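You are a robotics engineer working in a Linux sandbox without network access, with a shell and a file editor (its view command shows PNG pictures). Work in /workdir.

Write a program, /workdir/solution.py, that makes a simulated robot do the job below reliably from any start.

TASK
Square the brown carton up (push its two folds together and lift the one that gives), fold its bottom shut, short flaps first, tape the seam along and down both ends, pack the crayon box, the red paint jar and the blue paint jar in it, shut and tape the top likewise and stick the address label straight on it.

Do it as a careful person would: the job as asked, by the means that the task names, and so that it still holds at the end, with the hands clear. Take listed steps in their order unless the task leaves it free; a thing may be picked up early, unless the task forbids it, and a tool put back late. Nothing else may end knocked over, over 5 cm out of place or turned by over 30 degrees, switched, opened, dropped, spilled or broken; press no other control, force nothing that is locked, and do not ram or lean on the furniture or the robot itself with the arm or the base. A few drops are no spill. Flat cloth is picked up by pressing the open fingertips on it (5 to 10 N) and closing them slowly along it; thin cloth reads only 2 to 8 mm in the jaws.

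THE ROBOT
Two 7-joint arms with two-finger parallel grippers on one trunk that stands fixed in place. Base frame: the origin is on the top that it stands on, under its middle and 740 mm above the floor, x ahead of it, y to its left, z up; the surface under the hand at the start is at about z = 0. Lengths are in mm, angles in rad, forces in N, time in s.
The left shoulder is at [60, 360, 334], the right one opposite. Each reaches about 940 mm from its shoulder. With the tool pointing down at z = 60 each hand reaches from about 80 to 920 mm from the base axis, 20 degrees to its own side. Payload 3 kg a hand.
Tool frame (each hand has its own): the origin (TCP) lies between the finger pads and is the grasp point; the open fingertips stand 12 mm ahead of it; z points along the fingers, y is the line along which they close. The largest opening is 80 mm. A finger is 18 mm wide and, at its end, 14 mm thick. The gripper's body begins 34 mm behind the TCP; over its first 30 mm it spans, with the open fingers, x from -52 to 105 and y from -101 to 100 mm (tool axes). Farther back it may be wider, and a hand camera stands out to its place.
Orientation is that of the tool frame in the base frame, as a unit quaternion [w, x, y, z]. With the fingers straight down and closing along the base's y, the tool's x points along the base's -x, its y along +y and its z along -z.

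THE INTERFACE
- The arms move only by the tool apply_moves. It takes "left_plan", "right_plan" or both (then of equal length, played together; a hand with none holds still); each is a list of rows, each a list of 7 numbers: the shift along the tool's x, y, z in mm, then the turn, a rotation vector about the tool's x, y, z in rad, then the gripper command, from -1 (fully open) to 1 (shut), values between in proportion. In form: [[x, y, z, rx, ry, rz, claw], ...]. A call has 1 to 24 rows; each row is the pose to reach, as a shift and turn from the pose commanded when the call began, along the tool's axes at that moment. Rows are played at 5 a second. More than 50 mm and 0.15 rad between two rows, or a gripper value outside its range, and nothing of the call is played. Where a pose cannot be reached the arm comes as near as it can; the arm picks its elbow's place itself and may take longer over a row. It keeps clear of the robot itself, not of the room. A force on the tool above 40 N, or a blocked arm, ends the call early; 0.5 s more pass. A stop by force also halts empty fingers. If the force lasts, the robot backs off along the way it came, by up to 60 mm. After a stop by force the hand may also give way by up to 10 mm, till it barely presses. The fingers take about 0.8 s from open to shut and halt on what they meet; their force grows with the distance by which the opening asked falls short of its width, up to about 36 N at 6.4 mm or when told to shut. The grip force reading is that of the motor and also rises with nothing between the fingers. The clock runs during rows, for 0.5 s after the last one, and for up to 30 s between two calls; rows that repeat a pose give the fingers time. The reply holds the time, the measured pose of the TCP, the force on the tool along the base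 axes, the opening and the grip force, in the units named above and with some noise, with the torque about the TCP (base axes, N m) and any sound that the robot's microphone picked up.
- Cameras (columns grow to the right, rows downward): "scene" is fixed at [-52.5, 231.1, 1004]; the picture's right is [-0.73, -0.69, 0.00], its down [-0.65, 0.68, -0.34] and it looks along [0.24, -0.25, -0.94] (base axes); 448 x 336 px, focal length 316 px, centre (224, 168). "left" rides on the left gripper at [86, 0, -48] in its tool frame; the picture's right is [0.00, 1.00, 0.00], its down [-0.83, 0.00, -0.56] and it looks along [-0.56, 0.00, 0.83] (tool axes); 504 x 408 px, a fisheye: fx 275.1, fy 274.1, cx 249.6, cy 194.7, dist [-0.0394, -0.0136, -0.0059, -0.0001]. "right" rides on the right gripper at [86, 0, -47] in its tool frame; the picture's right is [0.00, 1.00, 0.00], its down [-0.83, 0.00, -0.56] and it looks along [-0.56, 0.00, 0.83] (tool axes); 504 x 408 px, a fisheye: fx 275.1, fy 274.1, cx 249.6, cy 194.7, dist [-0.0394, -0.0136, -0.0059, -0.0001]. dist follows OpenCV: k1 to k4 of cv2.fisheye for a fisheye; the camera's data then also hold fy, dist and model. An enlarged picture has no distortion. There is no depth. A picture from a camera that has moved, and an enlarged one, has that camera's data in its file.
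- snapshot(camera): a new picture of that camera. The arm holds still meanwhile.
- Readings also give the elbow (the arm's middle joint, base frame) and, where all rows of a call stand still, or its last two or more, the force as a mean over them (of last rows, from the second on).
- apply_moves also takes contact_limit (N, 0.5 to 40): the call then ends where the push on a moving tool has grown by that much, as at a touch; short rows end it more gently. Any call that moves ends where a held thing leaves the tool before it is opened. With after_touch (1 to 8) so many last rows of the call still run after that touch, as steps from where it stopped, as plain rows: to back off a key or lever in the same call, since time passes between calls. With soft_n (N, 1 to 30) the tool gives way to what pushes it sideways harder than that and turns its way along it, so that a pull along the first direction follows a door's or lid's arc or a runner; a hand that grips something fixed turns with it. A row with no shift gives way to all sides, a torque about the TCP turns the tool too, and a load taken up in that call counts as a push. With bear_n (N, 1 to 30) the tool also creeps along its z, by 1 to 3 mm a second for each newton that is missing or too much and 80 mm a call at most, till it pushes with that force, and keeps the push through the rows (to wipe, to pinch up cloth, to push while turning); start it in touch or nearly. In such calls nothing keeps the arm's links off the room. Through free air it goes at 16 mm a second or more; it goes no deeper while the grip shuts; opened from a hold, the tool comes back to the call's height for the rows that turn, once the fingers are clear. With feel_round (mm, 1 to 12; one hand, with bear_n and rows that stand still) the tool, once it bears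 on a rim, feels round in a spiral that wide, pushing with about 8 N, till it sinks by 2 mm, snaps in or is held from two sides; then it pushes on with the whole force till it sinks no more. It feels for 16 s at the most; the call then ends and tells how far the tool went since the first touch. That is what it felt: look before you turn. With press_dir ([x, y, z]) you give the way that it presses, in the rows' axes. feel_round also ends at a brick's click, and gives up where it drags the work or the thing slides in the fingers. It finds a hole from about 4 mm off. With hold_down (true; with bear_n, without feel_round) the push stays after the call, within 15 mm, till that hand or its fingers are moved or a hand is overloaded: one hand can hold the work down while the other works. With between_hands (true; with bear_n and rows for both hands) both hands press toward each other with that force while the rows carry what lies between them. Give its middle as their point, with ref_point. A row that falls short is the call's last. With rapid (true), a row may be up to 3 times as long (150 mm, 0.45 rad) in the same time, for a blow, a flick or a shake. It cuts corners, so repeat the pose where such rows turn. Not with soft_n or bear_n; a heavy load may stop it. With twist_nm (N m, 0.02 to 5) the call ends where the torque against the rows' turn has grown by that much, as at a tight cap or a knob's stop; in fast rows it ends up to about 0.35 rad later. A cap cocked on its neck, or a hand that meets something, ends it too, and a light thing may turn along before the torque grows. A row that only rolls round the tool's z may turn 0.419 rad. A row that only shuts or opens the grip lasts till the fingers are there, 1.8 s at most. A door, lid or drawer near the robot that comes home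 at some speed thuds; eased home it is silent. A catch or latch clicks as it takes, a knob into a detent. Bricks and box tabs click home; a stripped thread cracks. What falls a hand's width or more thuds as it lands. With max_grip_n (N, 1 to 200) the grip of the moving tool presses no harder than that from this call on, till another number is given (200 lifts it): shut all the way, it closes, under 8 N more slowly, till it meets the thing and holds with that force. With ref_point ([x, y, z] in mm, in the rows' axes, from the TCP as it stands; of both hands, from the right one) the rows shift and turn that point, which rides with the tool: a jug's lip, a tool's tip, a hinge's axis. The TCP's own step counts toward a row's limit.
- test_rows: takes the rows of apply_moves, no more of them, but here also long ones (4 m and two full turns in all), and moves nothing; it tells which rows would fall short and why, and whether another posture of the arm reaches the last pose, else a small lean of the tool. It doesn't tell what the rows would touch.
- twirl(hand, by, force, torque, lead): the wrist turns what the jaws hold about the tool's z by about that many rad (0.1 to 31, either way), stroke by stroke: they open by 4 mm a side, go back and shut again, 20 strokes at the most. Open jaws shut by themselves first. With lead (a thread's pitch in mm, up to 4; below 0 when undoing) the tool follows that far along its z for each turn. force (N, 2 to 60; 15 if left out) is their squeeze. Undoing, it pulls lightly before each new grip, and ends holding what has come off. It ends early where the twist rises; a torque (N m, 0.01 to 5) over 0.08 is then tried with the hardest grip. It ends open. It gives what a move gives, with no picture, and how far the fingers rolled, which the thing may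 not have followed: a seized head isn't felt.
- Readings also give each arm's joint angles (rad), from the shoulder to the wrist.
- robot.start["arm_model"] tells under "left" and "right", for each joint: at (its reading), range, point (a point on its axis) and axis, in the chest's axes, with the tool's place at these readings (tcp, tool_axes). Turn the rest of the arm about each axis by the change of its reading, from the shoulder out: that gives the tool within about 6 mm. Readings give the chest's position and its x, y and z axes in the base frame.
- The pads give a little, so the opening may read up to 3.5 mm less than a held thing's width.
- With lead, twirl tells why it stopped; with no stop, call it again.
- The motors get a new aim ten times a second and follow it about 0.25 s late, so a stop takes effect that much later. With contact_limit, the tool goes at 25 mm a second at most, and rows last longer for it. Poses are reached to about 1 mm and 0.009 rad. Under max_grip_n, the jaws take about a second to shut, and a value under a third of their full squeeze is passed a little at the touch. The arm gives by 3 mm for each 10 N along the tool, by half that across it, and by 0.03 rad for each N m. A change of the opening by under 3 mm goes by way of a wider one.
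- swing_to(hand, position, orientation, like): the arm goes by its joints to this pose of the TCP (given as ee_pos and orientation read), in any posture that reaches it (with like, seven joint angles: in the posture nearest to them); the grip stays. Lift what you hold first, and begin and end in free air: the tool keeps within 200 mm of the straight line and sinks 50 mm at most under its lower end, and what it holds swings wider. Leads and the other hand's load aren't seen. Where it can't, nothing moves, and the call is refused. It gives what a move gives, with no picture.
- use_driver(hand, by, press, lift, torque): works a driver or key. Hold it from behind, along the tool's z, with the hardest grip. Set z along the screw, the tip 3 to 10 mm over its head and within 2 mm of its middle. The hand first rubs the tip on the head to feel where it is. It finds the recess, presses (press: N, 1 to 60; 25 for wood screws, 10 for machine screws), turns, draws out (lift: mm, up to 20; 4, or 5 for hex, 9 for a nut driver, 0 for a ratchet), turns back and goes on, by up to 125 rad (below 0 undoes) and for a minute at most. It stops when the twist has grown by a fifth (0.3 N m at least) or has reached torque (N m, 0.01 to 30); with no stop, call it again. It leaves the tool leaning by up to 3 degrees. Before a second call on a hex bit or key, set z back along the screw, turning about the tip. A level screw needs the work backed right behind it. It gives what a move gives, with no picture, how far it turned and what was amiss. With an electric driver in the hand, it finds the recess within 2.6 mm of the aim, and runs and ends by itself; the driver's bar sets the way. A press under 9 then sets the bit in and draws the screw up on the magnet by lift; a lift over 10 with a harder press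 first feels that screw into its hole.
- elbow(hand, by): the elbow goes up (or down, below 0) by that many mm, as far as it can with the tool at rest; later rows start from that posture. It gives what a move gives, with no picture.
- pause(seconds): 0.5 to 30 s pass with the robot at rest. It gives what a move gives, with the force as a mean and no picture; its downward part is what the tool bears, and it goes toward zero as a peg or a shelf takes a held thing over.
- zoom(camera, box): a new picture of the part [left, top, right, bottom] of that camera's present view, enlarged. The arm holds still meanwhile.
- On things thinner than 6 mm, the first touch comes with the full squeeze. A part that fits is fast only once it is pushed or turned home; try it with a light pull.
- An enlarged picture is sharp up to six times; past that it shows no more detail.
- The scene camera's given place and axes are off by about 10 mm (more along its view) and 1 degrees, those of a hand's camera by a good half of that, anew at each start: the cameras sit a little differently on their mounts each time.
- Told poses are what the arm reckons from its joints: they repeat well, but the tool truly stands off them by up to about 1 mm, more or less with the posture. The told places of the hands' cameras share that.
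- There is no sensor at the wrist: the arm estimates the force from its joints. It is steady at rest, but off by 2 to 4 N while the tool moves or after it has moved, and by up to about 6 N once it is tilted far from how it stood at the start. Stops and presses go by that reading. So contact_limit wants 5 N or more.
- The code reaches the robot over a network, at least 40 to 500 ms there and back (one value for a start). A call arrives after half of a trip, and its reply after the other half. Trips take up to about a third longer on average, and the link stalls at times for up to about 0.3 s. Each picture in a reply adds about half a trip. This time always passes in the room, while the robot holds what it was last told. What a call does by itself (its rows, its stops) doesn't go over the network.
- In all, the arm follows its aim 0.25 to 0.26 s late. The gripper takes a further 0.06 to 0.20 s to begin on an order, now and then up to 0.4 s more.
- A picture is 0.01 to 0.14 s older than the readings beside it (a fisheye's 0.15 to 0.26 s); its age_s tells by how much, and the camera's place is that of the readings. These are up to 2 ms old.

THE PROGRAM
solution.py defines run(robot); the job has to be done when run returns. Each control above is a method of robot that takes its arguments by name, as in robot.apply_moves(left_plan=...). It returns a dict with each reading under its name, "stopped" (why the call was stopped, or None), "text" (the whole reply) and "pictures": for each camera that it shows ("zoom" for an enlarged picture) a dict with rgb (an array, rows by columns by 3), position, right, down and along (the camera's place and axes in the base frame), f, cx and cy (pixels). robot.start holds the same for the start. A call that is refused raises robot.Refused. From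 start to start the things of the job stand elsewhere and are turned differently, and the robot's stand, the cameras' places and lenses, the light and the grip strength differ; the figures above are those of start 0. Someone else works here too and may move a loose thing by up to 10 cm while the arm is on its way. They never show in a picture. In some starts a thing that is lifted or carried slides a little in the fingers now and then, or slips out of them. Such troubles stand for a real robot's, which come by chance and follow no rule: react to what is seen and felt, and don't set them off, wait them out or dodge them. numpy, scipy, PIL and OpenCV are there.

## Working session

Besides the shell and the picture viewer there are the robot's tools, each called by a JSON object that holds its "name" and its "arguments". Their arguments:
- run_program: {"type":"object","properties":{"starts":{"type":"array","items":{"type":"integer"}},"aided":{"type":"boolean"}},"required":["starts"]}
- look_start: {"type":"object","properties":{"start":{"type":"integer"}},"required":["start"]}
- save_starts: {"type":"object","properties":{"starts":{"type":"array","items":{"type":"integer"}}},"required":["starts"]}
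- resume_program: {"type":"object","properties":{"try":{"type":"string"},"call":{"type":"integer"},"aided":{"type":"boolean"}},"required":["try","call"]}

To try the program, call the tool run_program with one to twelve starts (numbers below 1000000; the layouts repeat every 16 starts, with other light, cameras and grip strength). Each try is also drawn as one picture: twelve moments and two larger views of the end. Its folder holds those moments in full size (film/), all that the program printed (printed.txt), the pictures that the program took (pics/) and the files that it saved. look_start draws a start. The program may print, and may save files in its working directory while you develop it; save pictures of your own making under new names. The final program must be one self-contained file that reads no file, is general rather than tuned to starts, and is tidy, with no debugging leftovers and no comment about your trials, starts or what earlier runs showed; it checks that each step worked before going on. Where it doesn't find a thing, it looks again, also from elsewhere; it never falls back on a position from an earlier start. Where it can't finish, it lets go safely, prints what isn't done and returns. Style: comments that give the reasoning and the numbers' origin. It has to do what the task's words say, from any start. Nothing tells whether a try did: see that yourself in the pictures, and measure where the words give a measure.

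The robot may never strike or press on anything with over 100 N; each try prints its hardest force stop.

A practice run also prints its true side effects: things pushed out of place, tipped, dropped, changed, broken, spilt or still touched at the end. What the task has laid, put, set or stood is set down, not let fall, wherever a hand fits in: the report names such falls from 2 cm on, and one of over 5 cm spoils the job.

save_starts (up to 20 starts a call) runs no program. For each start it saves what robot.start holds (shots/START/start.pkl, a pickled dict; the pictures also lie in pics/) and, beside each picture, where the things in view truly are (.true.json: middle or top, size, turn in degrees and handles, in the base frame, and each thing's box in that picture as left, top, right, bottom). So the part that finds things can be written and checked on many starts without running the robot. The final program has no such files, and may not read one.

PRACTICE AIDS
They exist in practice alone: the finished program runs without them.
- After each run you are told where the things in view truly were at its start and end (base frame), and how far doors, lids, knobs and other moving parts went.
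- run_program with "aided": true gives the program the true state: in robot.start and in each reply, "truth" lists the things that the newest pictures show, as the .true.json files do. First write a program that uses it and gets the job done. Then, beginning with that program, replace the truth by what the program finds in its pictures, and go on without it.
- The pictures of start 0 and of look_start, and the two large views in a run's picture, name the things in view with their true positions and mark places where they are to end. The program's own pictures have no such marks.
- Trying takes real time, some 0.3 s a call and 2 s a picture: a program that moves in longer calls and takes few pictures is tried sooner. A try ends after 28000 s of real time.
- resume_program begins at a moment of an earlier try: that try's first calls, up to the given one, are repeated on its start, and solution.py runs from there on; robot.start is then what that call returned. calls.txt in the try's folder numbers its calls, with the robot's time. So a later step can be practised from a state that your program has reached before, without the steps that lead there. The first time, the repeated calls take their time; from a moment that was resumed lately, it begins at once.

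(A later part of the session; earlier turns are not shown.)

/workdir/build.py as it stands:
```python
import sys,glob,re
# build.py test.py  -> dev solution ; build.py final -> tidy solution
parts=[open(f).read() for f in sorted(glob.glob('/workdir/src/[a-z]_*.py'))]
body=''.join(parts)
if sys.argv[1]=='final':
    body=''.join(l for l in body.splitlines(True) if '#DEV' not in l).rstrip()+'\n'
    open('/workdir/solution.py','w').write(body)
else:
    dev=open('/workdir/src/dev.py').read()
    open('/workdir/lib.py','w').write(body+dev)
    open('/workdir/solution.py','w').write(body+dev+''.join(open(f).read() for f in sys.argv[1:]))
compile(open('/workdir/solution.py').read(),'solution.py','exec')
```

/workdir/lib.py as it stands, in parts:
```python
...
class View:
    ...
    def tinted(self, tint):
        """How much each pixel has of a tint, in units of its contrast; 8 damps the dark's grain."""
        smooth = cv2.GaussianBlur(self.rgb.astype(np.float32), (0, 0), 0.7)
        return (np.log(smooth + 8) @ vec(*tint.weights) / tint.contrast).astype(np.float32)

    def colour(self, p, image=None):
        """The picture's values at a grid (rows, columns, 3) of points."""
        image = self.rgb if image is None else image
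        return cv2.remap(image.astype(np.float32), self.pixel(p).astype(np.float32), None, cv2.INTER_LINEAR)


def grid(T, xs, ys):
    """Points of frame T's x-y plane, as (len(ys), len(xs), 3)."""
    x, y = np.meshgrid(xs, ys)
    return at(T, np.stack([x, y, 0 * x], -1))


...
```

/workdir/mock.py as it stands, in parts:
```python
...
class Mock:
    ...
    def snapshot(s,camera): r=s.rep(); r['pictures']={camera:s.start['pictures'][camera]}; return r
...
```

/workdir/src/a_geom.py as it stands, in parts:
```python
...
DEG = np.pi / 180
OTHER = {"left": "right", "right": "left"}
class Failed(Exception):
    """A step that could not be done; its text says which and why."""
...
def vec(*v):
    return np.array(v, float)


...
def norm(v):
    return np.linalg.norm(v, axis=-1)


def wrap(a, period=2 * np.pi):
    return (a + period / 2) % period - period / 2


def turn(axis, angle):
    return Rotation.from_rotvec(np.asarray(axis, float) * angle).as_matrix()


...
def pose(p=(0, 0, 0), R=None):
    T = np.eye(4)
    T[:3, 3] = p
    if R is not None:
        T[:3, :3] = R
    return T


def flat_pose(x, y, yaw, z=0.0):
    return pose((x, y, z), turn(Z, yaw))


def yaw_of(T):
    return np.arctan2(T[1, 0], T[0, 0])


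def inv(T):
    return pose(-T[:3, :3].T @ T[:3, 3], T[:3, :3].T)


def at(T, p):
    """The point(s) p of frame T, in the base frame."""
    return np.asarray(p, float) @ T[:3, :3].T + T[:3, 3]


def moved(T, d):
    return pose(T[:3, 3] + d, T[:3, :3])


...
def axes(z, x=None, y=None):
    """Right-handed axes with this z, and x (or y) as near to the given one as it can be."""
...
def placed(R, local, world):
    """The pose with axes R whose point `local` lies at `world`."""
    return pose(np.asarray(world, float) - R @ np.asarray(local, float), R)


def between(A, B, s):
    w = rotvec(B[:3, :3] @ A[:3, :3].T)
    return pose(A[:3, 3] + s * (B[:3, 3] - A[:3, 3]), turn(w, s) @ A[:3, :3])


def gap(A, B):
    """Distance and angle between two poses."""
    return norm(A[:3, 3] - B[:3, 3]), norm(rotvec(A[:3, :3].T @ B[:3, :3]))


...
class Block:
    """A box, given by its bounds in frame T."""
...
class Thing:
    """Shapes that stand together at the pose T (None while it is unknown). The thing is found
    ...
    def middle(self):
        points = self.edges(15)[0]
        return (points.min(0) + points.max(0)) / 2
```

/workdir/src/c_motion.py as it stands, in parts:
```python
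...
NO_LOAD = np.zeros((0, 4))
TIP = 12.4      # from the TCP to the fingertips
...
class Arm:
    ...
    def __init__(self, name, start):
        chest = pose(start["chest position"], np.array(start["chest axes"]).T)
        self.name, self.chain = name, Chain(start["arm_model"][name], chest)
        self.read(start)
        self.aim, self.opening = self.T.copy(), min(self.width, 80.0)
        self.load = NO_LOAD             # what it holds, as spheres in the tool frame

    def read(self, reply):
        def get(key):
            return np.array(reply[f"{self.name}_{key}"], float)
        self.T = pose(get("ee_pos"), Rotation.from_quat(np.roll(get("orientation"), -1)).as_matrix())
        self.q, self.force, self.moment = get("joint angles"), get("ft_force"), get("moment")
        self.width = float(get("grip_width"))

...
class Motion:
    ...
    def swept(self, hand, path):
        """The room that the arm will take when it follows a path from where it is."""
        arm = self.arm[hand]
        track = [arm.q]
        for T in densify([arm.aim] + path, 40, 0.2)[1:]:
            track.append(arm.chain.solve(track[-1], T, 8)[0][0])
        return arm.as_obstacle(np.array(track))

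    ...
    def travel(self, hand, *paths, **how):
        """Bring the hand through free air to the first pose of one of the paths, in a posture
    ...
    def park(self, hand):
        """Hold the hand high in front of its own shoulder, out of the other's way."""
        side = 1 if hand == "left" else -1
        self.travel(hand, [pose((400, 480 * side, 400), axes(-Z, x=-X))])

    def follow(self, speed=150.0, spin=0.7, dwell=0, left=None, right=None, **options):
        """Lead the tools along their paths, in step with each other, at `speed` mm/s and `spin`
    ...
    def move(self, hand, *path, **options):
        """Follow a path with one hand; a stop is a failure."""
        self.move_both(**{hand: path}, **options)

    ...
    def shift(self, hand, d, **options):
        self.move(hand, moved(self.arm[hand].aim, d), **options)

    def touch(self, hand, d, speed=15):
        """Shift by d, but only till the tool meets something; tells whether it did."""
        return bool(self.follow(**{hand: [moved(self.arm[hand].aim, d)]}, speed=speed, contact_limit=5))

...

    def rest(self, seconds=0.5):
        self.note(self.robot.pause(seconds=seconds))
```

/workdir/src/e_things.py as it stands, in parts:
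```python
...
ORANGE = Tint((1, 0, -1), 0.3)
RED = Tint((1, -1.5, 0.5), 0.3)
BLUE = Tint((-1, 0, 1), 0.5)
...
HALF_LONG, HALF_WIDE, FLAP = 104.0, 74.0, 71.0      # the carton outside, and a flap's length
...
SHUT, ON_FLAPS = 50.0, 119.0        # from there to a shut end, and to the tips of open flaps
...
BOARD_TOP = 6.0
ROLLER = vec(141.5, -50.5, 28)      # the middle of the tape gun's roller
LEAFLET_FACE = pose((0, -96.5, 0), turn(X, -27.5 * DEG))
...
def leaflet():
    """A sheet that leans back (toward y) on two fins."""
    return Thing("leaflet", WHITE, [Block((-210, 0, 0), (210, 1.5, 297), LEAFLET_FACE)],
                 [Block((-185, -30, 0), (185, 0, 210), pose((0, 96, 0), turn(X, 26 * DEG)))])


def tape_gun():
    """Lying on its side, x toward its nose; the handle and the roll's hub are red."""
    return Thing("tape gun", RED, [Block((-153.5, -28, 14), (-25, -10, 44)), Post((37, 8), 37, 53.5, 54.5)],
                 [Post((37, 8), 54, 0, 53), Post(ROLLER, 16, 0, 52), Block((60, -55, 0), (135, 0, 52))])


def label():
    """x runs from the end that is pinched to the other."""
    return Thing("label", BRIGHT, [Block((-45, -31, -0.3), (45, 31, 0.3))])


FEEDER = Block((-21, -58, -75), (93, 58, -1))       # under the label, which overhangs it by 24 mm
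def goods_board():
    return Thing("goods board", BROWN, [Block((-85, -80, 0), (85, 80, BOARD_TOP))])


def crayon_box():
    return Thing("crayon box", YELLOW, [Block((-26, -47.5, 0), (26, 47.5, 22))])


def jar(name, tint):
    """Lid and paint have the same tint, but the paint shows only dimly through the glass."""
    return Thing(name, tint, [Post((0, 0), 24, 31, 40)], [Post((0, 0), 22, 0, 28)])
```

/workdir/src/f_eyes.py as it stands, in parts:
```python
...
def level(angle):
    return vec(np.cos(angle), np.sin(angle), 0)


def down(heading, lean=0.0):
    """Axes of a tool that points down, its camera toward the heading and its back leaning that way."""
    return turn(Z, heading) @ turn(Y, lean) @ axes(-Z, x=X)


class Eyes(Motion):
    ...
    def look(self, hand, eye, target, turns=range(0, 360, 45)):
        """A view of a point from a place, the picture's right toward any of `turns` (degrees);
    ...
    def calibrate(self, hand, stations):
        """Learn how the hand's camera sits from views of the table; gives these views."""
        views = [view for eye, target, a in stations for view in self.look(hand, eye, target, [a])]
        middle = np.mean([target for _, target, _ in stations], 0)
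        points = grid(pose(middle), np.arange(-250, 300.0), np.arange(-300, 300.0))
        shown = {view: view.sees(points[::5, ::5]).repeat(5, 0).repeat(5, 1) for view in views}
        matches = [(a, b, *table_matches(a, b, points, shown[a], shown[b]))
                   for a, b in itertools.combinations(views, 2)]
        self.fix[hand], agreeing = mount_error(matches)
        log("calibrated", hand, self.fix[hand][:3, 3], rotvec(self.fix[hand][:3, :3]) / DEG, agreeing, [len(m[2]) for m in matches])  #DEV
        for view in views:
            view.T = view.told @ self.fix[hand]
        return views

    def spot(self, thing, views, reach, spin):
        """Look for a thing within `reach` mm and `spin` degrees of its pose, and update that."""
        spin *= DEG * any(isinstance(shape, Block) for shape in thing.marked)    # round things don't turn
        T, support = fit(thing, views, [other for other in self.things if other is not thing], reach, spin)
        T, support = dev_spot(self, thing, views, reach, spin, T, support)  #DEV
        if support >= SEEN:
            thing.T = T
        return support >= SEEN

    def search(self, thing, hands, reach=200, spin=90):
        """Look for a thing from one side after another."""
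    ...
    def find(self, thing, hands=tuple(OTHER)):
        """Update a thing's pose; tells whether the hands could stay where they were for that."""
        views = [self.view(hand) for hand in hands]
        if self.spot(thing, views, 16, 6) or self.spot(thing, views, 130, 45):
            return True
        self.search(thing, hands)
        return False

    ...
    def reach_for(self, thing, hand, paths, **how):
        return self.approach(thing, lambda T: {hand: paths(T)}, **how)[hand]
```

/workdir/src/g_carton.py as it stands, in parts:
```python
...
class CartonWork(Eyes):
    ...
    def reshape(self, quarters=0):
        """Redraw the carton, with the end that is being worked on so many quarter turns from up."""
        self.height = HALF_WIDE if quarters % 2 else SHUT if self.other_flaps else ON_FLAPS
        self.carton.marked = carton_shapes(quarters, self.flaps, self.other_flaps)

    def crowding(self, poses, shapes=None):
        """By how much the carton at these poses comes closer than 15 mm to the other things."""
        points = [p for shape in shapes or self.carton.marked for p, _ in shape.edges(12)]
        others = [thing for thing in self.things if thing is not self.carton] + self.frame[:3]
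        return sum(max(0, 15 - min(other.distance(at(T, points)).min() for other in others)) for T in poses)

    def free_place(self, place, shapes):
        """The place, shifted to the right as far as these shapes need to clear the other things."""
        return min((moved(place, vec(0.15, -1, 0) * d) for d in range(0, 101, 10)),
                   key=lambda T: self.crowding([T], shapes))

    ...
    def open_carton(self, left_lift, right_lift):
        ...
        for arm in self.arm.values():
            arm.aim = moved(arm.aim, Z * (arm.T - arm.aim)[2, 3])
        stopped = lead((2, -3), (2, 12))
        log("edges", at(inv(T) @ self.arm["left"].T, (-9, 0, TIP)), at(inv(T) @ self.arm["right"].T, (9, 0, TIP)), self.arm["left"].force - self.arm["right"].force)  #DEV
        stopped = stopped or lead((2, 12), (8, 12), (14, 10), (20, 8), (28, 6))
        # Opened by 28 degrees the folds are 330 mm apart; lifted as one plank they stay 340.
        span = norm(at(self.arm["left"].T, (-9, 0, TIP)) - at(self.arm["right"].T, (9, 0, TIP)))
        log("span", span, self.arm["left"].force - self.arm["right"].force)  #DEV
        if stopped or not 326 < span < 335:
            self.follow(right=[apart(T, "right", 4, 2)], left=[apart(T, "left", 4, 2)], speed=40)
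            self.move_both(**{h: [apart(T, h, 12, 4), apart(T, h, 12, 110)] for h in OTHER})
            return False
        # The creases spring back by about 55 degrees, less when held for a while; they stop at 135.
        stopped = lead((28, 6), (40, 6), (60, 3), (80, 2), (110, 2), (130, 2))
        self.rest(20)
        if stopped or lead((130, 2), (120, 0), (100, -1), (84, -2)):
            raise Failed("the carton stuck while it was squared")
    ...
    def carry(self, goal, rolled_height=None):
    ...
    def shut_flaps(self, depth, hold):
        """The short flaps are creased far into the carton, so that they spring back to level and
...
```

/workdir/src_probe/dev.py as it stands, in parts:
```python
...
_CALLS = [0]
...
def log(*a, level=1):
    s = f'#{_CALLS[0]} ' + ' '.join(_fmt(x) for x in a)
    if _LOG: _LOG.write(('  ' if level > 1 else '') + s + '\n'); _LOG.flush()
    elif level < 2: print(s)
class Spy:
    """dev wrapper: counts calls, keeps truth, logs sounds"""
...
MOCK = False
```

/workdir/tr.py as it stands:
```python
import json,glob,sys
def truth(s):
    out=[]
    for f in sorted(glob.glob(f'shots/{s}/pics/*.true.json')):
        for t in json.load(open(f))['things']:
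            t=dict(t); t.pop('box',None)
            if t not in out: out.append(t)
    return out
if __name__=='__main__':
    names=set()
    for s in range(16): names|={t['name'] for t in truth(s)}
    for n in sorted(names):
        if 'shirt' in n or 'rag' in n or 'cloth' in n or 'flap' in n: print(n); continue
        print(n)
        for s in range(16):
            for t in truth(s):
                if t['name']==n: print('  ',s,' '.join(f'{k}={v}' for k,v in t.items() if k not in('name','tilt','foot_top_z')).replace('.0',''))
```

View /workdir/v/m.png

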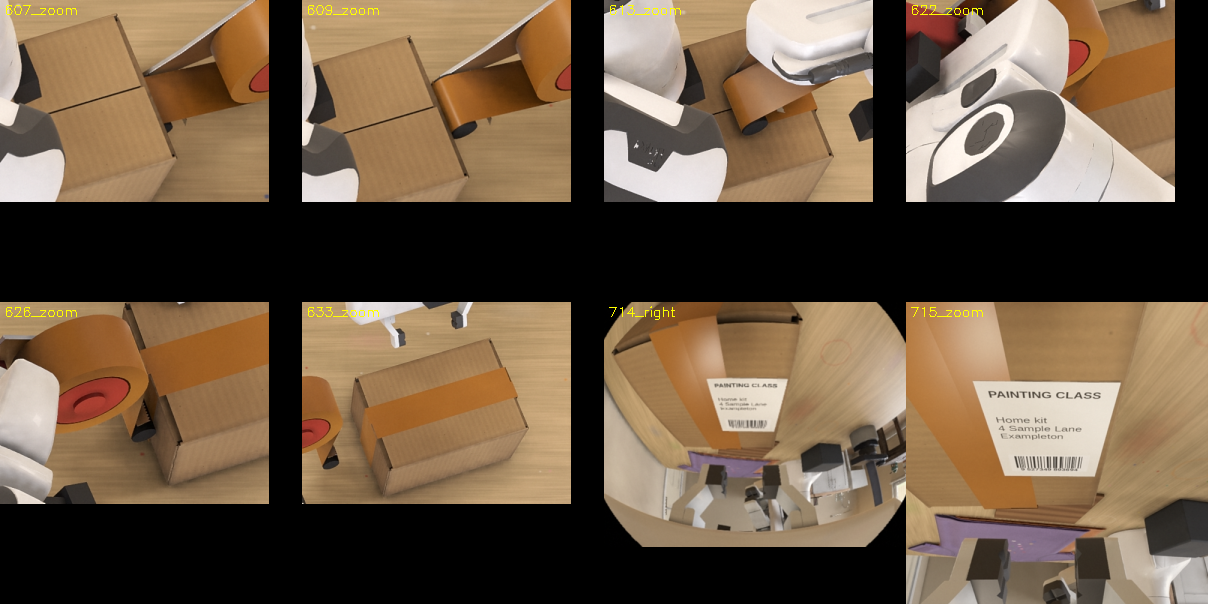

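```bash
cd /workdir && df -h . | tail -1 && cat > src/h_tape.py <<'EOF'
# ------------------------------------------------------------------ taping

GUN_GRIP = pose((-42, -19, 31), turn(Y, -30 * DEG) @ axes(-Z, x=X))     # next to the gun's centre of mass
GUN_BALLS = np.array([(x, -19, 29, 18) for x in (-140, -110, -80)]
                     + [(*(vec(37, 8, 28) + 30 * level(k * np.pi / 3)), 34) for k in range(6)]
                     + [(105, -30, 28, 28), (137, -45, 15, 19), (137, -45, 40, 19)])
HANDLE = 22.0       # its width in the jaws

# The roller's way: along the seam and above the top (mm), and how far the gun's nose points down
# (degrees). Tape sticks only where the roller, 11 mm in radius, presses with some 6 N, so the way
# runs as far inside the carton as the arm gives at that force: 6.5 mm on the walls, 3.5 on the
# top. It rounds the corners in the air, where the roller would catch. The gun turns as it goes, so
# that only the roller touches; turned back at the end, its blade meets the wall and cuts.
TO_NEAR_WALL = [(-175, 60, 50), (-160, -43, 50), (-120, -43, 50)]
NEAR_WALL = [(-108, -43, 50), (-108, -3, 50), (-110, 7, 50), (-106, 13, 55), (-99, 13, 72)]
TOP_BEGIN = [(-95, 8, 76), (-68, 8, 85), (-40, 8, 88)]
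TOP_REST = [(0, 7, 120), (60, 6, 130), (98, 6, 130), (110, 8, 130), (118, 6, 142), (120, -8, 155)]
FAR_WALL = [(108, -8, 155), (108, -50, 155)]
CUT = [(109, -50, 140), (110, -50, 134), (112, -50, 130), (113, -50, 127), (114, -50, 124)]
AWAY = [(135, -43, 130), (170, -18, 140), (170, 60, 130)]


def carried(balls, grip):
    """Spheres of a thing's frame, in the frame of the tool that holds it at `grip`."""
    return np.column_stack([at(inv(grip), balls[:, :3]), balls[:, 3]])


def closing_path(camera):
    """From the middle of the top: the open hand comes down astride the two long flaps, which stand
    half open, and shuts as it sinks, so that each finger stays 60 mm from its flap's crease."""
    R = turn(Y, 15 * DEG) @ axes(-Z, x=camera * X)
    path = []
    for a in vec(45, 55, 65, 75, 85, 90) * DEG:
        inward, up = 60 * np.sin(a) - 4 * np.cos(a), 60 * np.cos(a) + 4 * np.sin(a) - 2
        path.append((placed(R, (9 * camera, 0, TIP), (60, 0, up)), 2 * (70 - inward)))
    first, (last, shut) = path[0][0], path[-1]
    return [(moved(first, Z * 90), 80), (first, 80)] + path + [(moved(last, -Z * 6), shut)]


class TapeWork(CartonWork):
    """Tapes the carton's upper seam: the right hand leads the gun, the left holds the carton."""

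    def __init__(self, robot):
        super().__init__(robot)
        self.gun, self.gun_home = tape_gun(), None

    def top(self, T=None):
        return (self.carton.T if T is None else T) @ pose(Z * (self.height + SHUT))

    @staticmethod
    def gun_paths(T):
        """The gun lies so close to the arm's foot that the hand has to come in from farther out."""
        G = T @ GUN_GRIP
        return [[moved(G, d), moved(G, Z * 45), G] for d in ((60, -60, 100), (100, -30, 100), (30, -100, 100))]

    def take_gun(self):
        self.grip("right", 46)
        path = self.reach_for(self.gun, "right", self.gun_paths, least=-5, fingers=False)
        if self.gun_home is None:
            self.gun_home = self.gun.T
        self.move("right", *path[1:], speed=70)
        self.take("right", self.gun, HANDLE, carried(GUN_BALLS, GUN_GRIP))
        self.move("right", *path[1::-1], speed=70)

    def put_gun(self, place):
        paths = self.gun_paths(moved(place, Z * 1.5))       # the gun sags by that much in the grip
        path = paths[self.travel("right", *paths, least=-5, fingers=False, load=NO_LOAD)]
        self.move("right", *path[1:], speed=50)
        self.let_go("right", 46, place)
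        self.move("right", *path[1::-1])
        self.find(self.gun, ["right"])

    def lay_tape(self):
        """Lay one strip with the gun in hand; tells whether it was heard to unroll and cut properly."""
        arm, roller = self.arm["right"], at(inv(GUN_GRIP), ROLLER)

        def poses(way, offset=(0, 0, 0)):
            return [self.top() @ placed(turn(Y, a * DEG) @ axes(Y, x=X), ROLLER, vec(s, 0, z) + offset) @ GUN_GRIP
                    for s, z, a in way]

        def press(way, inward, depth):
            """Begin a way, and give the offset to it at which the arm gives by `depth`."""
            offset = np.zeros(3)
            for _ in range(5):
                self.move("right", *poses(way[:1], offset), speed=30)
                missing = depth - (at(arm.aim, roller) - at(arm.T, roller)) @ self.carton.T[:3, :3] @ inward
                log("press", way[0], offset, missing, arm.force @ self.carton.T[:3, :3], arm.width)  #DEV
                if MOCK: return offset  #DEV
                if abs(missing) < 1.2:
                    return offset
                offset = offset + inward * np.clip(missing, -4, 4)
            raise Failed("the roller did not meet the carton")

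        def roll(way, offset):
            self.heard = []
            self.move("right", *poses(way, offset), speed=40)
            log("rolled", way[-1], at(inv(self.top()) @ arm.T, roller), arm.force @ self.carton.T[:3, :3], self.heard)  #DEV
            return "rip" in self.heard and "snap" not in self.heard

        first, second = TO_NEAR_WALL + NEAR_WALL + TOP_BEGIN, TOP_REST + FAR_WALL + CUT + AWAY
        beside = {"skip": [self.carton], "other": False}
        self.grip("left", 80)
        self.travel("right", poses(first + second), **beside)
        closing = self.reach_for(self.carton, "left", lambda T: [[(self.top(T) @ P, w) for P, w in closing_path(c)]
                                                                 for c in (1, -1)],
                                 extra=[self.swept("right", poses(first))], **beside)
        dev_held(self, "right")  #DEV
        self.move("left", *closing[:2], speed=90)
        self.move("left", *closing[2:], speed=40)
        log("holding", self.arm["left"].force)  #DEV
        self.move("right", *poses(TO_NEAR_WALL), speed=100)
        sound = [roll(NEAR_WALL, press(NEAR_WALL, X, 6.5))]
        offset = press(TOP_BEGIN, -Z, 3.5)
        sound.append(roll(TOP_BEGIN, offset))
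        # This much tape holds the flaps, so the left hand can clear the seam and hold the top's edge.
        edge = self.top() @ placed(down(-np.pi / 2, 36 * DEG), (9, 0, TIP), (10, -65, 0))
        self.move("left", moved(self.arm["left"].aim, Z * 30), (moved(edge, Z * 30), 70))
        self.travel("left", [moved(edge, Z * 30), edge], extra=[self.swept("right", poses(second))], **beside)
        self.move("left", moved(edge, -Z * 4), speed=30)
        log("holding", self.arm["left"].force)  #DEV
        sound.append(roll(TOP_REST, offset))
        offset = press(FAR_WALL, -X, 6.5)
        sound.append(roll(FAR_WALL, offset))
        self.heard = []
        for P in poses(CUT, offset):
            if "snap" not in self.heard:
                self.move("right", P, speed=30)
        sound.append("snap" in self.heard)
        self.move("right", *poses(AWAY), speed=70)
        self.shift("left", Z * 60 - self.carton.T[:3, 1] * 40)
        dev_held(self, "right")  #DEV
        return all(sound)

    def tape_shows(self):
        """Whether orange tape is seen all along the seam and 40 mm down both ends: each hand looks
        at its own end, and compares the middle of the seam with the bare card to both sides."""
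        across = vec(-48, -42, -12, 0, 12, 42, 48)
        shares = []
        for hand, end in END.items():
            wall = self.top() @ pose(end * HALF_LONG * X, turn(Y, np.pi / 2))
            for view in self.look(hand, at(self.top(), (end * 230, 30, 190)), at(self.top(), (end * 70, 0, 0))):
                for points in (grid(wall, np.arange(8, 41, 4), across), grid(self.top(), end * np.arange(0, 97, 4), across)):
                    tint = view.colour(points, view.tinted(ORANGE))
                    step = tint[2:5].mean(0) - np.median(tint[[0, 1, 5, 6]])
                    shares.append(np.mean(step > 0.5))
                    log("tape", hand, step.round(1).tolist())  #DEV
        if MOCK: return True  #DEV
        return len(shares) == 4 and min(shares) > 0.8

    def tape(self, gun_place=None):
        """Tape the seam, with a second strip if need be, and put the gun at a place or back home.
        Glare can hide tape from the camera, so a strip that sounded right is trusted as well."""
        for _ in range(2):
            self.park("left")
            self.take_gun()
            sounded = self.lay_tape()
            self.put_gun(self.gun_home if gun_place is None else gun_place)
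            self.flaps["long"] = 90
            self.reshape()
            if self.tape_shows() or sounded:
                return
        raise Failed("the tape did not stick all along the seam")


EOF
cat > src/i_job.py <<'EOF'
# ------------------------------------------------------------------ packing, the label, and the whole job

# Where the cameras first look from, at what, and how they are turned. The views overlap and are
# turned differently, as calibrate needs.
STATIONS = {"left": [((380, 230, 350), (300, 150, 0), 90), ((330, 120, 420), (380, -40, 0), 200),
                     ((280, 20, 380), (240, 0, 0), 150), ((300, 200, 330), (150, 140, 0), 60)],
            "right": [((300, -250, 400), (180, -260, 0), 90), ((320, -430, 420), (380, -330, 0), 20),
                      ((330, -560, 380), (200, -500, 0), 120), ((380, -600, 380), (330, -560, 0), 170)]}
LEAFLET_ASIDE = flat_pose(510, -820, -90 * DEG)     # the table is bare at its far right
GUN_ASIDE = flat_pose(250, -550, 10 * DEG)          # within easy reach, out of the carton's way
FLOOR = 8.0                                         # of the carton: two layers of card

# How an item is held and stowed. The hand is too long for the carton, so it goes in rolled toward
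# one end and leaning over one side, and stands the item on its lower edge. The short flaps will
# sweep through both ends of the carton: the low box may lie there, the jars must keep to the middle.
#   width, height: the item's; pinch: where the fingertips come, in the item's frame;
#   turns: how the hand may stand to it; slot: its middle's pose in the carton just before it is let go.
Stowage = collections.namedtuple("Stowage", "width height pinch turns slot")
BOX_STOWAGE = Stowage(52, 22, (0, 30, 9), (0, 180), pose((-32, 5, 36), turn(Y, 22 * DEG) @ turn(X, 10 * DEG)))
JAR_STOWAGES = [Stowage(48, 40, (0, 3, 23), range(0, 360, 45),
                        pose((12, 29 * side, 39.5), turn(Z, (90 - 61 * side) * DEG) @ turn(Y, -12 * side * DEG)))
                for side in (1, -1)]

LABEL_BALLS = np.array([(x, y, -2, 12) for x in (-35, 0, 35) for y in (-22, 0, 22)], float)
PINCH = -33.0       # the fingertips' x on the label: the less of its glue they touch, the better


def label_grip(pitch, swing, x=PINCH, z=0.0):
    """The tool in the label's frame: one finger above, one below. The wrist can't point level, so
    the fingers point down by `pitch` degrees; `swing` turns them about their closing line."""
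    return placed(turn(Y, pitch * DEG) @ turn(Z, swing * DEG) @ axes(X, x=Y), (0, 0, TIP), (x, 0, z))


class Job(TapeWork):

    def __init__(self, robot):
        super().__init__(robot)
        self.leaflet, self.board, self.label = leaflet(), goods_board(), label()
        self.feeder = Thing("label feeder", None, [FEEDER])
        self.items = dict(zip([crayon_box(), jar("red paint jar", RED), jar("blue paint jar", BLUE)],
                              [BOX_STOWAGE] + JAR_STOWAGES))
        self.leaflet_home = None

    def survey(self):
        """Calibrate both hand cameras and find everything, each thing in its part of the table.
        Till then the arms stay above the height of whatever may stand there."""
        known = self.room
        self.room = known + [Block((330, -450, 0), (722, 110, 275)), Block((-100, -700, 0), (722, 400, 90))]
        self.follow(**{h: [moved(arm.aim, Z * max(0, 350 - arm.aim[2, 3]))] for h, arm in self.arm.items()})
        views = {hand: self.calibrate(hand, STATIONS[hand]) for hand in ("right", "left")}

        def locate(thing, hands, x, y, z, yaw, reach, spin):
            thing.T = flat_pose(x, y, yaw * DEG, z)
            if not self.spot(thing, [view for hand in hands for view in views[hand]], reach, spin):
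                self.search(thing, hands, reach + 60, min(spin + 30, 90))
            self.things.append(thing)

        locate(self.leaflet, ["right", "left"], 510, -165, 0, -90, 150, 30)
        locate(self.carton, ["right", "left"], 150, -200, 0, -90, 180, 50)
        locate(self.gun, ["right"], 170, -540, 0, 10, 160, 60)
        locate(self.label, ["left"], 30, 160, 75, 0, 110, 50)
        for item in self.items:
            locate(item, ["left"], 310, 120, BOARD_TOP, 0, 230, 90)
        locate(self.board, ["left"], *np.mean([item.T[:2, 3] for item in self.items], 0), 0, 0, 80, 90)
        self.feeder.T = self.label.T
        self.things.append(self.feeder)
        self.room = known

    # -------------------------------------------------------------- the leaflet

    def move_leaflet(self, goal):
        """Pinch the leaflet's upper edge and carry it just above the table. The hand first stops in
        front of that edge, from where its camera sees the face."""
        grip = LEAFLET_FACE @ pose((0, 1, 287), turn(Y, -35 * DEG) @ axes(-Z, x=X))
        off = grip @ pose(-Z * 45)
        way_in = [moved(off, vec(0, -130, 40)), off, grip]
        for _ in range(3):
            self.grip("right", 50)
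            path = self.reach_for(self.leaflet, "right",
                                  lambda T: [[T @ P for P in way_in] + [goal @ P for P in way_in[::-1]]])
            if self.leaflet_home is None:
                self.leaflet_home = self.leaflet.T
            self.move("right", *path[1:3], speed=90)
            self.take("right", self.leaflet, 3.5)
            self.move("right", moved(path[2], Z * 4), moved(path[3], Z * 4), path[3])
            self.let_go("right", 50, goal)
            self.move("right", *path[4:])
            self.find(self.leaflet, ["right"])
            off, askew = gap(self.leaflet.T, goal)
            if off < 25 and askew < 12 * DEG:
                return
        raise Failed("the leaflet did not stay where it was put")

    def clear_place(self):
        """Take the carton toward the robot, off the leaflet's place."""
        home = leaflet()
        home.T = self.leaflet_home
        places = [flat_pose(x, y, a * DEG) for x in range(330, 229, -20) for y in (-160, -190, -130, -220, -100)
                  for a in (100, 90, 110)]
        self.things.append(home)
        goal = min([self.carton.T] + places, key=lambda T: self.crowding([T]))
        self.things.remove(home)
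        if goal is not self.carton.T:
            self.carry(goal)

    # -------------------------------------------------------------- packing

    def is_packed(self, item):
        return (np.abs(at(inv(self.carton.T), item.T[:3, 3])[:2]) < (HALF_LONG - 20, HALF_WIDE - 20)).all()

    def pack(self, item):
        how = self.items[item]
        grip = placed(turn(X, 22 * DEG) @ axes(-Z, x=Y), (0, 0, TIP), how.pinch)
        balls = np.array([(0, y, 26, 26) for y in (-how.pinch[1], how.pinch[1])], float)

        def stowing(T):
            end = T @ how.slot @ pose(-Z * how.height / 2) @ grip
            return [[moved(end, Z * 150), moved(end, Z * 60), end]]

        def picking(T):
            grips = [T @ pose(R=turn(Z, a * DEG)) @ grip for a in how.turns]
            return [[moved(G, Z * 90), G, moved(G, Z * 70)] + stowing(self.carton.T)[0] for G in grips]

        for _ in range(6):
            self.grip("left", 72)
            path = self.reach_for(item, "left", picking, skip=[item, self.board, self.carton], least=-3)
            try:
                self.move("left", *path[:2], speed=80)
                self.take("left", item, how.width, carried(balls, grip))
                self.move("left", path[2], speed=100)
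                self.move("left", moved(between(path[2], path[3], 0.4), Z * 0.6 * (path[3] - path[2])[2, 3]), path[3])
                self.find(self.carton, ["left"])
                dev_held(self, "left")  #DEV
                above, inside, end = stowing(self.carton.T)[0]
                self.move("left", above, inside)
                self.touch("left", -Z * 66, speed=20)
            except Slipped:
                self.recover("left")
            else:
                resting = self.carton.T @ how.slot
                self.let_go("left", how.width + 8, flat_pose(*resting[:2, 3], yaw_of(resting), FLOOR))
                self.move("left", above, speed=100)
                self.find(item, ["left"])
            log("item at", at(inv(self.carton.T), item.T[:3, 3]))  #DEV
            if self.is_packed(item):
                self.things.remove(item)
                return
        raise Failed(f"the {item.name} would not stay in the fingers")

    def recover(self, hand):
        """Find what has slipped from a hand, somewhere below it."""
        arm = self.arm[hand]
        thing, T = arm.held, arm.T @ inv(arm.held_at)
        self.let_go(hand, 80, flat_pose(*T[:2, 3], yaw_of(T), BOARD_TOP / 2))
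        self.rest(2)
        self.find(thing, [hand])

    # -------------------------------------------------------------- the label

    def stick_label(self):
        """Peel the label off its feeder and stick it on the near long flap, along the seam."""
        peel = ((-75, 60), (-55, 0), (PINCH, 0), (-31, 15), (-22, 40), (-5, 70), (20, 110))
        # Its free end is set on the carton first; then it is bent down as the hand sinks.
        lay = ((-10, 95), (-10, 62), (-20, 50), (-25.5, 40), (-29, 30), (-30.5, 24))
        withdraw = ((-39, 30), (-65, 34), (-105, 70))
        holds = list(itertools.product((38, 44), (25, 10, -10)))

        def place(T):
            return self.top(T) @ flat_pose(0, HALF_WIDE / 2, np.pi)

        def finger(x, z, y=0):
            return place(self.carton.T) @ placed(down(0, 25 * DEG), (9, 0, TIP), (x, y, z))

        for hand in OTHER:
            self.grip(hand, 24)
        self.park("right")
        path = self.reach_for(self.label, "left", lambda T: [[T @ label_grip(*hold, *p) for p in peel] for hold in holds],
                              skip=[self.label, self.feeder])
        swing = min(holds, key=lambda hold: gap(self.label.T @ label_grip(*hold), path[2])[1])[1]
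        self.move("left", *path[:3], speed=50)
        self.take("left", self.label, 0.3, carried(LABEL_BALLS, label_grip(0, swing)))
        self.move("left", *path[3:], speed=40)
        dev_held(self, "left")  #DEV

        def laying(steps):
            return [place(self.carton.T) @ label_grip(45, swing, *p) for p in steps]

        self.travel("left", laying(((-60, 130),) + lay), load=NO_LOAD, least=-5, fingers=False)
        self.reach_for(self.carton, "right", lambda T: [[finger(110, 90), finger(30, 30), finger(30, 0)]])
        self.move("left", *laying(lay[:1]))
        dev_held(self, "left")  #DEV
        self.move("left", *laying(lay[1:]), speed=30)
        self.move("right", finger(30, 30), finger(30, 6), speed=80)
        self.move("right", finger(30, -3), speed=20)
        self.let_go("left", 12, place(self.carton.T))
        self.things.remove(self.label)
        self.move("left", *laying(withdraw[:2]), speed=20)
        self.move("left", *laying(withdraw[2:]))
        self.move("right", finger(30, 15))
        self.park("left")
        for x in (38, 12, -14, -40):
            self.move("right", *[finger(x, z, y) for y in (-8, 8) for z in (8, 2, -3, 8)], speed=50)
        self.move("right", finger(50, 80))
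        if not self.spot(self.label, [self.view("right")], 30, 20):
            raise Failed("the label is not seen on the carton")
        log("label", gap(self.label.T, place(self.carton.T)))  #DEV
        if gap(self.label.T, place(self.carton.T))[1] > 6 * DEG:
            raise Failed("the label sticks askew")

    # -------------------------------------------------------------- the order of the work

    def steps(self):
        steps = [("finding the things", self.survey),
                 ("making room", lambda: self.move_leaflet(LEAFLET_ASIDE)),
                 ("squaring the carton", self.square),
                 ("standing it bottom up", self.stand_bottom_up),
                 ("folding the bottom shut", lambda: self.shut_flaps(156, 3)),
                 ("taping the bottom", lambda: self.tape(GUN_ASIDE)),
                 ("turning the carton over", self.turn_over),
                 ("spreading the top flaps", self.spread_flaps),
                 ("parking", lambda: self.park("right"))]
        steps += [(f"packing the {item.name}", lambda item=item: self.pack(item)) for item in self.items]
        return steps + [("folding the top shut", lambda: self.shut_flaps(160, 15)),
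                        ("bringing it to the taping place", lambda: self.carry(self.free_place(TAPING_PLACE, self.carton.marked))),
                        ("taping the top", self.tape),
                        ("sticking on the label", self.stick_label),
                        ("clearing the leaflet's place", self.clear_place),
                        ("parking", lambda: self.park("left")),
                        ("putting the leaflet back", lambda: self.move_leaflet(self.leaflet_home))]
EOF
python3 - <<'EOF'
import re
p='/workdir/src/c_motion.py'; s=open(p).read()
s=s.replace("""        self.load = NO_LOAD             # what it holds, as spheres in the tool frame
""","""        self.held, self.held_at = None, None    # a thing, and the tool's pose in that thing's frame
        self.load = NO_LOAD                     # the same thing as spheres in the tool frame
""")
s=s.replace('''    def rest(self, seconds=0.5):''','''    def take(self, hand, thing, width, load=NO_LOAD):
        """Shut the jaws on a thing of this width; the pads give, so it may read 3.5 mm less."""
        arm = self.arm[hand]
        self.grip(hand, 0)
        log("take", thing.name, arm.width)  #DEV
        if MOCK: arm.width = width  #DEV
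        if not max(width - 3.5, width / 3) < arm.width < width + 2:
            self.grip(hand, min(width + 24, 80))
            raise Failed(f"the jaws missed the {thing.name}")
        arm.held, arm.held_at, arm.load = thing, inv(thing.T) @ arm.aim, load
        self.things.remove(thing)

    def let_go(self, hand, opening, T):
        """Open the jaws, and expect what they held at the pose T."""
        arm = self.arm[hand]
        self.grip(hand, opening)
        arm.held.T = T
        self.things.append(arm.held)
        arm.held, arm.load = None, NO_LOAD

    def rest(self, seconds=0.5):''')
open(p,'w').write(s)
EOF
cat >> src/dev.py <<'EOF'
import sys, types
TRUE = {'carton': 'brown carton', 'leaflet': 'carton leaflet', 'tape gun': 'red tape gun', 'label': 'address label', 'goods board': 'goods board', 'crayon box': 'crayon box'}
def dev_dump(name, obj):
    if not _LOG: return
    g = globals(); mod = types.ModuleType('lib'); mod.__dict__.update({k: v for k, v in g.items() if not k.startswith('__')}); sys.modules['lib'] = mod
    for v in list(g.values()):
        if isinstance(v, type) and v.__name__ in ('Block', 'Post', 'Balls', 'Thing', 'View', 'Tint', 'Stowage'): v.__module__ = 'lib'
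    try: pickle.dump(obj, open(name + '.pkl', 'wb'))
    except Exception as e: log('dump failed', e)
def dev_truth(m, thing, T):
    tr = m.robot.truth
    if 'jar' in thing.name:
        return min(tr.get('jars', []), key=lambda t: norm(t['centre'] - T[:3, 3]), default=None)
    return tr.get(TRUE[thing.name])
def dev_spot(m, thing, views, reach, spin, T, support):
    t = dev_truth(m, thing, T); flat = thing.name == 'carton' and len(thing.marked) == 4
    if MOCK:
        T = thing.T
        if m.feeder.T is None:
            if 'jar' in thing.name and 'jars' in m.robot.truth: t = m.robot.truth['jars'][-('red' in thing.name)]
            if t: T = flat_pose(*t['centre'][:2], (t['yaw'] + 90 * (thing.name in ('label', 'crayon box'))) * DEG, T[2, 3]) @ pose(X * 70 * flat)
        return T, 1.0
    err = ''
    if t and t['call'] >= _CALLS[0] - 3 or t and m.feeder.T is None:
        e = at(inv(T), t['centre']) + X * 70 * flat
        if thing.name == 'carton' and not flat and abs(e[1]) > 40: e[1] -= 72 * np.sign(e[1])
        err = ('ERR', e[:2], wrap(t['yaw'] - yaw_of(T) / DEG, 90), 'z', t['centre'][2], 'tilt', t['tilt'])
    log('spot', thing.name, reach, 'sup', float(support), T[:2, 3], yaw_of(T) / DEG, 'moved', gap(T, thing.T)[0], *err)
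    if support < 0.7 or err and (norm(err[1]) > 3 or abs(err[2]) > 2 and 'jar' not in thing.name):
        dev_dump(f'spot{_CALLS[0]}_{thing.name[:3]}{reach}', (thing, views, [o for o in m.things if o is not thing], reach, spin, T, t))
    return T, support
def dev_state(m):
    if not m.robot.truth or MOCK: return
    r = m.robot.snapshot(camera='scene'); s = []
    for t in r.get('truth') or []:
        n = t['name']
        if n.startswith('brown carton') and 'now' in t: s.append(n[13:].replace(' flap', '').replace('bottom', 'B').replace('top', 'T') + f"={t['now']:.0f}")
    log('STATE', ' '.join(sorted(s)))
def dev_held(m, hand):
    if not m.robot.truth or MOCK: return
    a = m.arm[hand]; v = m.view(hand); T = a.T @ inv(a.held_at); t = dev_truth(m, a.held, T)
    if t and t['call'] == _CALLS[0]: log('held', a.held.name, at(inv(T), t['centre']), t['yaw'], t['tilt'], 'w', a.width)
    dev_dump(f'held{_CALLS[0]}', (a.held, v, T, t))
KEEP = 'things carton gun leaflet board label feeder items leaflet_home gun_home flaps other_flaps height fix room'.split()
def dev_run(robot, first=0, last=99, state=None):
    job = Job(Spy(robot)) if not state else None
    if state:
        st = pickle.loads(state)
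        robot.start.setdefault('pictures', {})
        spy = Spy(robot); spy.start = dict(robot.start, pictures={h: spy.snapshot(camera=h)['pictures'][h] for h in OTHER})
        job = Job(spy); job.__dict__.update(st)
    t0 = time.time()
    try:
        for k, (name, step) in list(enumerate(job.steps()))[first:last + 1]:
            log('STEP', k, name, 'clock', getattr(job, 'clock', 0), 'real', round(time.time() - t0), 'cpu', round(time.process_time()))
            dev_dump(f'step{k}', {n: getattr(job, n) for n in KEEP})
            step()
            if k == 0 and _LOG: json.dump(job.robot.truth, open('truth.json', 'w'))
        log('DONE', job.clock, 'real', round(time.time() - t0), 'cpu', round(time.process_time()))
        dev_dump(f'step{k + 1}', {n: getattr(job, n) for n in KEEP})
    except Exception:
        log('CRASH', traceback.format_exc()[-700:])
EOF
cat > t/full.py <<'EOF'
def run(robot): dev_run(robot)
EOF
sed -i 's/T, support = fit(thing, views, \[other for other in self.things if other is not thing\], reach, spin)/if MOCK: views = []  #DEV\n        &/' src/f_eyes.py
sed -i 's/^        middle = np.mean(\[target for _, target, _ in stations\], 0)/        if MOCK: return views  #DEV\n&/' src/f_eyes.py
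python3 build.py t/full.py && time python3 mock.py 14 | cut -c1-200
```

```text
/dev/vda        252G  1.8G   80G   3% /
#0 STEP 0 finding the things clock 0 real 0 cpu 1
#1 choices right 36 (20 20 20 20)
#16 choices left 38 (19 19 19 19)
#25 choices left 34 (-2 -2 -2 -2)
#25 choices left 30 (-2 -2 -2 -2)
#25 choices left 34 (-2 -2 -2 -2)
#25 choices left 27 (-2 -2 -2 -2)
#25 choices left 25 (-2 -2 -2 -2)
#25 choices left 24 (-2 -2 -2 -2)
#25 no look left [280.0 20.0 380.0]
#25 choices left 25 (-6 -6 -6 -6)
#25 choices left 33 (-6 -6 -6 -6)
#25 choices left 28 (-6 -6 -6 -6)
#25 choices left 27 (-6 -6 -6 -6)
#25 choices left 35 (-6 -6 -6 -6)
#25 choices left 37 (-6 -6 -6 -6)
#25 no look left [300.0 200.0 330.0]
#25 STEP 1 making room clock 22.1 real 1 cpu 1
#31 take leaflet 0.00
#35 STEP 2 squaring the carton clock 37.1 real 1 cpu 2
#41 rows left t 45.0 [210.0 -90.0 9.40] err [-0.01 0.01 -0.00] 0.00 F [0.00 0.00 0.00] w 80.0 q [1.39 0.50 -0.10 2.42 0.22 0.23 -1.27] touch
#55 rows left t 65.5 [478.0 -61.0 6.53] err [-0.00 0.00 0.00] 0.00 F [0.00 0.00 0.00] w 50.0 q [0.95 0.69 -0.13 2.05 0.64 0.34 -1.31] touch
#55 table left -7.24 [0.00 0.00 0.00]
#56 rows right t 68.4 [478.0 -440.3 7.51] err [-0.00 0.00 0.00] 0.00 F [0.00 0.00 0.00] w 50.0 q [-0.27 0.45 0.07 2.47 0.79 0.40 0.61] touch
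#56 table right -7.06 [0.00 0.00 0.00]
#58 edges [-158.0 -0.03 1.98] [157.9 -0.03 6.72] [0.00 0.00 0.00]
#59 span 323.1 [0.00 0.00 0.00]
#71 rows left t 89.0 [478.0 -61.0 6.53] err [-0.00 0.00 0.00] 0.00 F [0.00 0.00 0.00] w 50.0 q [0.96 0.69 -0.14 2.05 0.65 0.34 -1.32] touch
#71 table left -7.24 [0.00 0.00 0.00]
#72 rows right t 91.9 [478.0 -440.3 7.51] err [-0.00 0.00 0.00] 0.00 F [0.00 0.00 0.00] w 50.0 q [-0.27 0.45 0.06 2.47 0.79 0.40 0.60] touch
#72 table right -7.06 [0.00 0.00 0.00]
#74 edges [-158.0 -0.03 2.48] [157.9 -0.03 7.22] [0.00 0.00 0.00]
#75 span 323.1 [0.00 0.00 0.00]
#87 rows left t 112.5 [478.0 -61.0 6.53] err [-0.00 0.00 0.00] 0.00 F [0.00 0.00 0.00] w 50.0 q [0.95 0.69 -0.13 2.05 0.63 0.34 -1.31] touch
#87 table left -7.24 [0.00 0.00 0.00]
#88 rows right t 115.4 [478.0 -440.3 7.51] err [-0.00 0.00 0.00] 0.00 F [0.00 0.00 0.00] w 50.0 q [-0.26 0.45 0.05 2.47 0.80 0.40 0.60] touch
#88 table right -7.06 [0.00 0.00 0.00]
#90 edges [-158.0 -0.03 1.98] [157.9 -0.03 5.92] [0.00 0.00 0.00]
#91 span 322.9 [0.00 0.00 0.00]
#103 rows left t 135.8 [478.0 -61.0 6.53] err [-0.00 0.00 0.00] 0.00 F [0.00 0.00 0.00] w 50.0 q [0.76 0.68 0.04 2.07 0.36 0.28 -1.13] touch
#103 table left -7.24 [0.00 0.00 0.00]
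#104 rows right t 138.7 [478.0 -440.3 7.51] err [-0.00 0.00 0.00] 0.00 F [0.00 0.00 0.00] w 50.0 q [-0.25 0.45 0.05 2.47 0.81 0.40 0.59] touch
#104 table right -7.06 [0.00 0.00 0.00]
#106 edges [-158.0 -0.03 1.58] [157.9 -0.03 7.52] [0.00 0.00 0.00]
#107 span 323.3 [0.00 0.00 0.00]
#119 rows left t 159.3 [478.0 -61.0 6.53] err [-0.00 0.00 0.00] 0.00 F [0.00 0.00 0.00] w 50.0 q [0.80 0.68 0.00 2.07 0.42 0.29 -1.17] touch
#119 table left -7.24 [0.00 0.00 0.00]
#120 rows right t 162.2 [478.0 -440.3 7.51] err [-0.00 0.00 0.00] 0.00 F [0.00 0.00 0.00] w 50.0 q [-0.24 0.45 0.04 2.47 0.81 0.41 0.59] touch
#120 table right -7.06 [0.00 0.00 0.00]
#122 edges [-158.0 -0.03 2.78] [157.9 -0.03 6.72] [0.00 0.00 0.00]
#123 span 322.9 [0.00 0.00 0.00]
#135 rows left t 182.8 [478.0 -61.0 6.53] err [-0.00 0.00 0.00] 0.00 F [0.00 0.00 0.00] w 50.0 q [0.78 0.68 0.02 2.07 0.39 0.29 -1.15] touch
#135 table left -7.24 [0.00 0.00 0.00]
#136 rows right t 185.7 [478.0 -440.3 7.51] err [-0.00 0.00 0.00] 0.00 F [0.00 0.00 0.00] w 50.0 q [-0.23 0.45 0.03 2.47 0.82 0.41 0.58] touch
#136 table right -7.06 [0.00 0.00 0.00]
#138 edges [-158.0 -0.03 2.18] [157.9 -0.03 8.22] [0.00 0.00 0.00]
#139 span 323.3 [0.00 0.00 0.00]
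#141 CRASH Traceback (most recent call last):
  File "/workdir/solution.py", line 1809, in dev_run
    step()
    ~~~~^^
  File "/workdir/solution.py", line 1216, in square
    raise Failed("the carton would not open")
<run_path>.Failed: the carton would not open

mock ok 195.39999999999995 s 141 calls
real	0m20.302s
user	0m20.212s
sys	0m0.155s
```

```bash
cd /workdir && python3 - <<'EOF'
p='/workdir/src/i_job.py'; s=open(p).read()
s=s.replace("[Block((330, -450, 0), (722, 110, 275)), Block((-100, -700, 0), (722, 400, 90))]","[Block((430, -450, 0), (722, 110, 275)), Block((-100, -700, 0), (722, 400, 130))]")
open(p,'w').write(s)
p='/workdir/src/g_carton.py'; s=open(p).read()
s=s.replace("        if stopped or not 326 < span","        if MOCK: span = 330  #DEV\n        if stopped or not 326 < span")
open(p,'w').write(s)
EOF
python3 build.py t/full.py && time python3 mock.py 14 | grep -v -e ' rows ' -e ' tape ' | cut -c1-200
```

```text
#0 STEP 0 finding the things clock 0 real 0 cpu 1
#14 choices left 38 (19 19 19 19)
#27 choices left 33 (11 11 11 11)
#27 choices left 31 (11 11 11 11)
#27 choices left 28 (11 11 11 11)
#27 choices left 38 (11 11 11 11)
#27 choices left 37 (11 11 11 11)
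#27 choices left 26 (11 11 11 11)
#27 no look left [300.0 200.0 330.0]
#27 STEP 1 making room clock 22.6 real 0 cpu 1
#33 take leaflet 0.00
#37 STEP 2 squaring the carton clock 37.6 real 1 cpu 1
#55 table left -7.24 [0.00 0.00 0.00]
#56 table right -7.06 [0.00 0.00 0.00]
#58 edges [-158.0 -0.03 1.98] [157.9 -0.03 6.72] [0.00 0.00 0.00]
#59 span 323.1 [0.00 0.00 0.00]
#64 STEP 3 standing it bottom up clock 108.4 real 10 cpu 10
#66 choices left 3 (3 3 1)
#66 choices right 32 (4 4 4 4)
#78 squeeze 0.00
#80 STEP 4 folding the bottom shut clock 131.0 real 12 cpu 12
#91 fold short 156 touch [0.00 0.00 0.00] [0.00 0.00 0.00]
#101 fold long 94 touch [0.00 0.00 0.00] [0.00 0.00 0.00]
#110 fold short 162 touch [0.00 0.00 0.00] [0.00 0.00 0.00]
#119 fold long 94 touch [0.00 0.00 0.00] [0.00 0.00 0.00]
#128 fold short 164 touch [0.00 0.00 0.00] [0.00 0.00 0.00]
#137 fold long 94 touch [0.00 0.00 0.00] [0.00 0.00 0.00]
#138 CRASH Traceback (most recent call last):
  File "/workdir/solution.py", line 1810, in dev_run
    step()
    ~~~~^^
  File "/workdir/solution.py", line 1703, in <lambda>
    ("folding the bottom shut", lambda: self.shut_flaps(156, 3)),
                                        ~~~~~~~~~~~~~~~^^^^^^^^
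  File "/workdir/solution.py", line 1320, in shut_flaps
    raise Failed("the long flaps catch on the short ones")
<run_path>.Failed: the long flaps catch on the short ones

mock ok 224.19999999999976 s 138 calls
real	0m15.526s
user	0m15.458s
sys	0m0.114s
```

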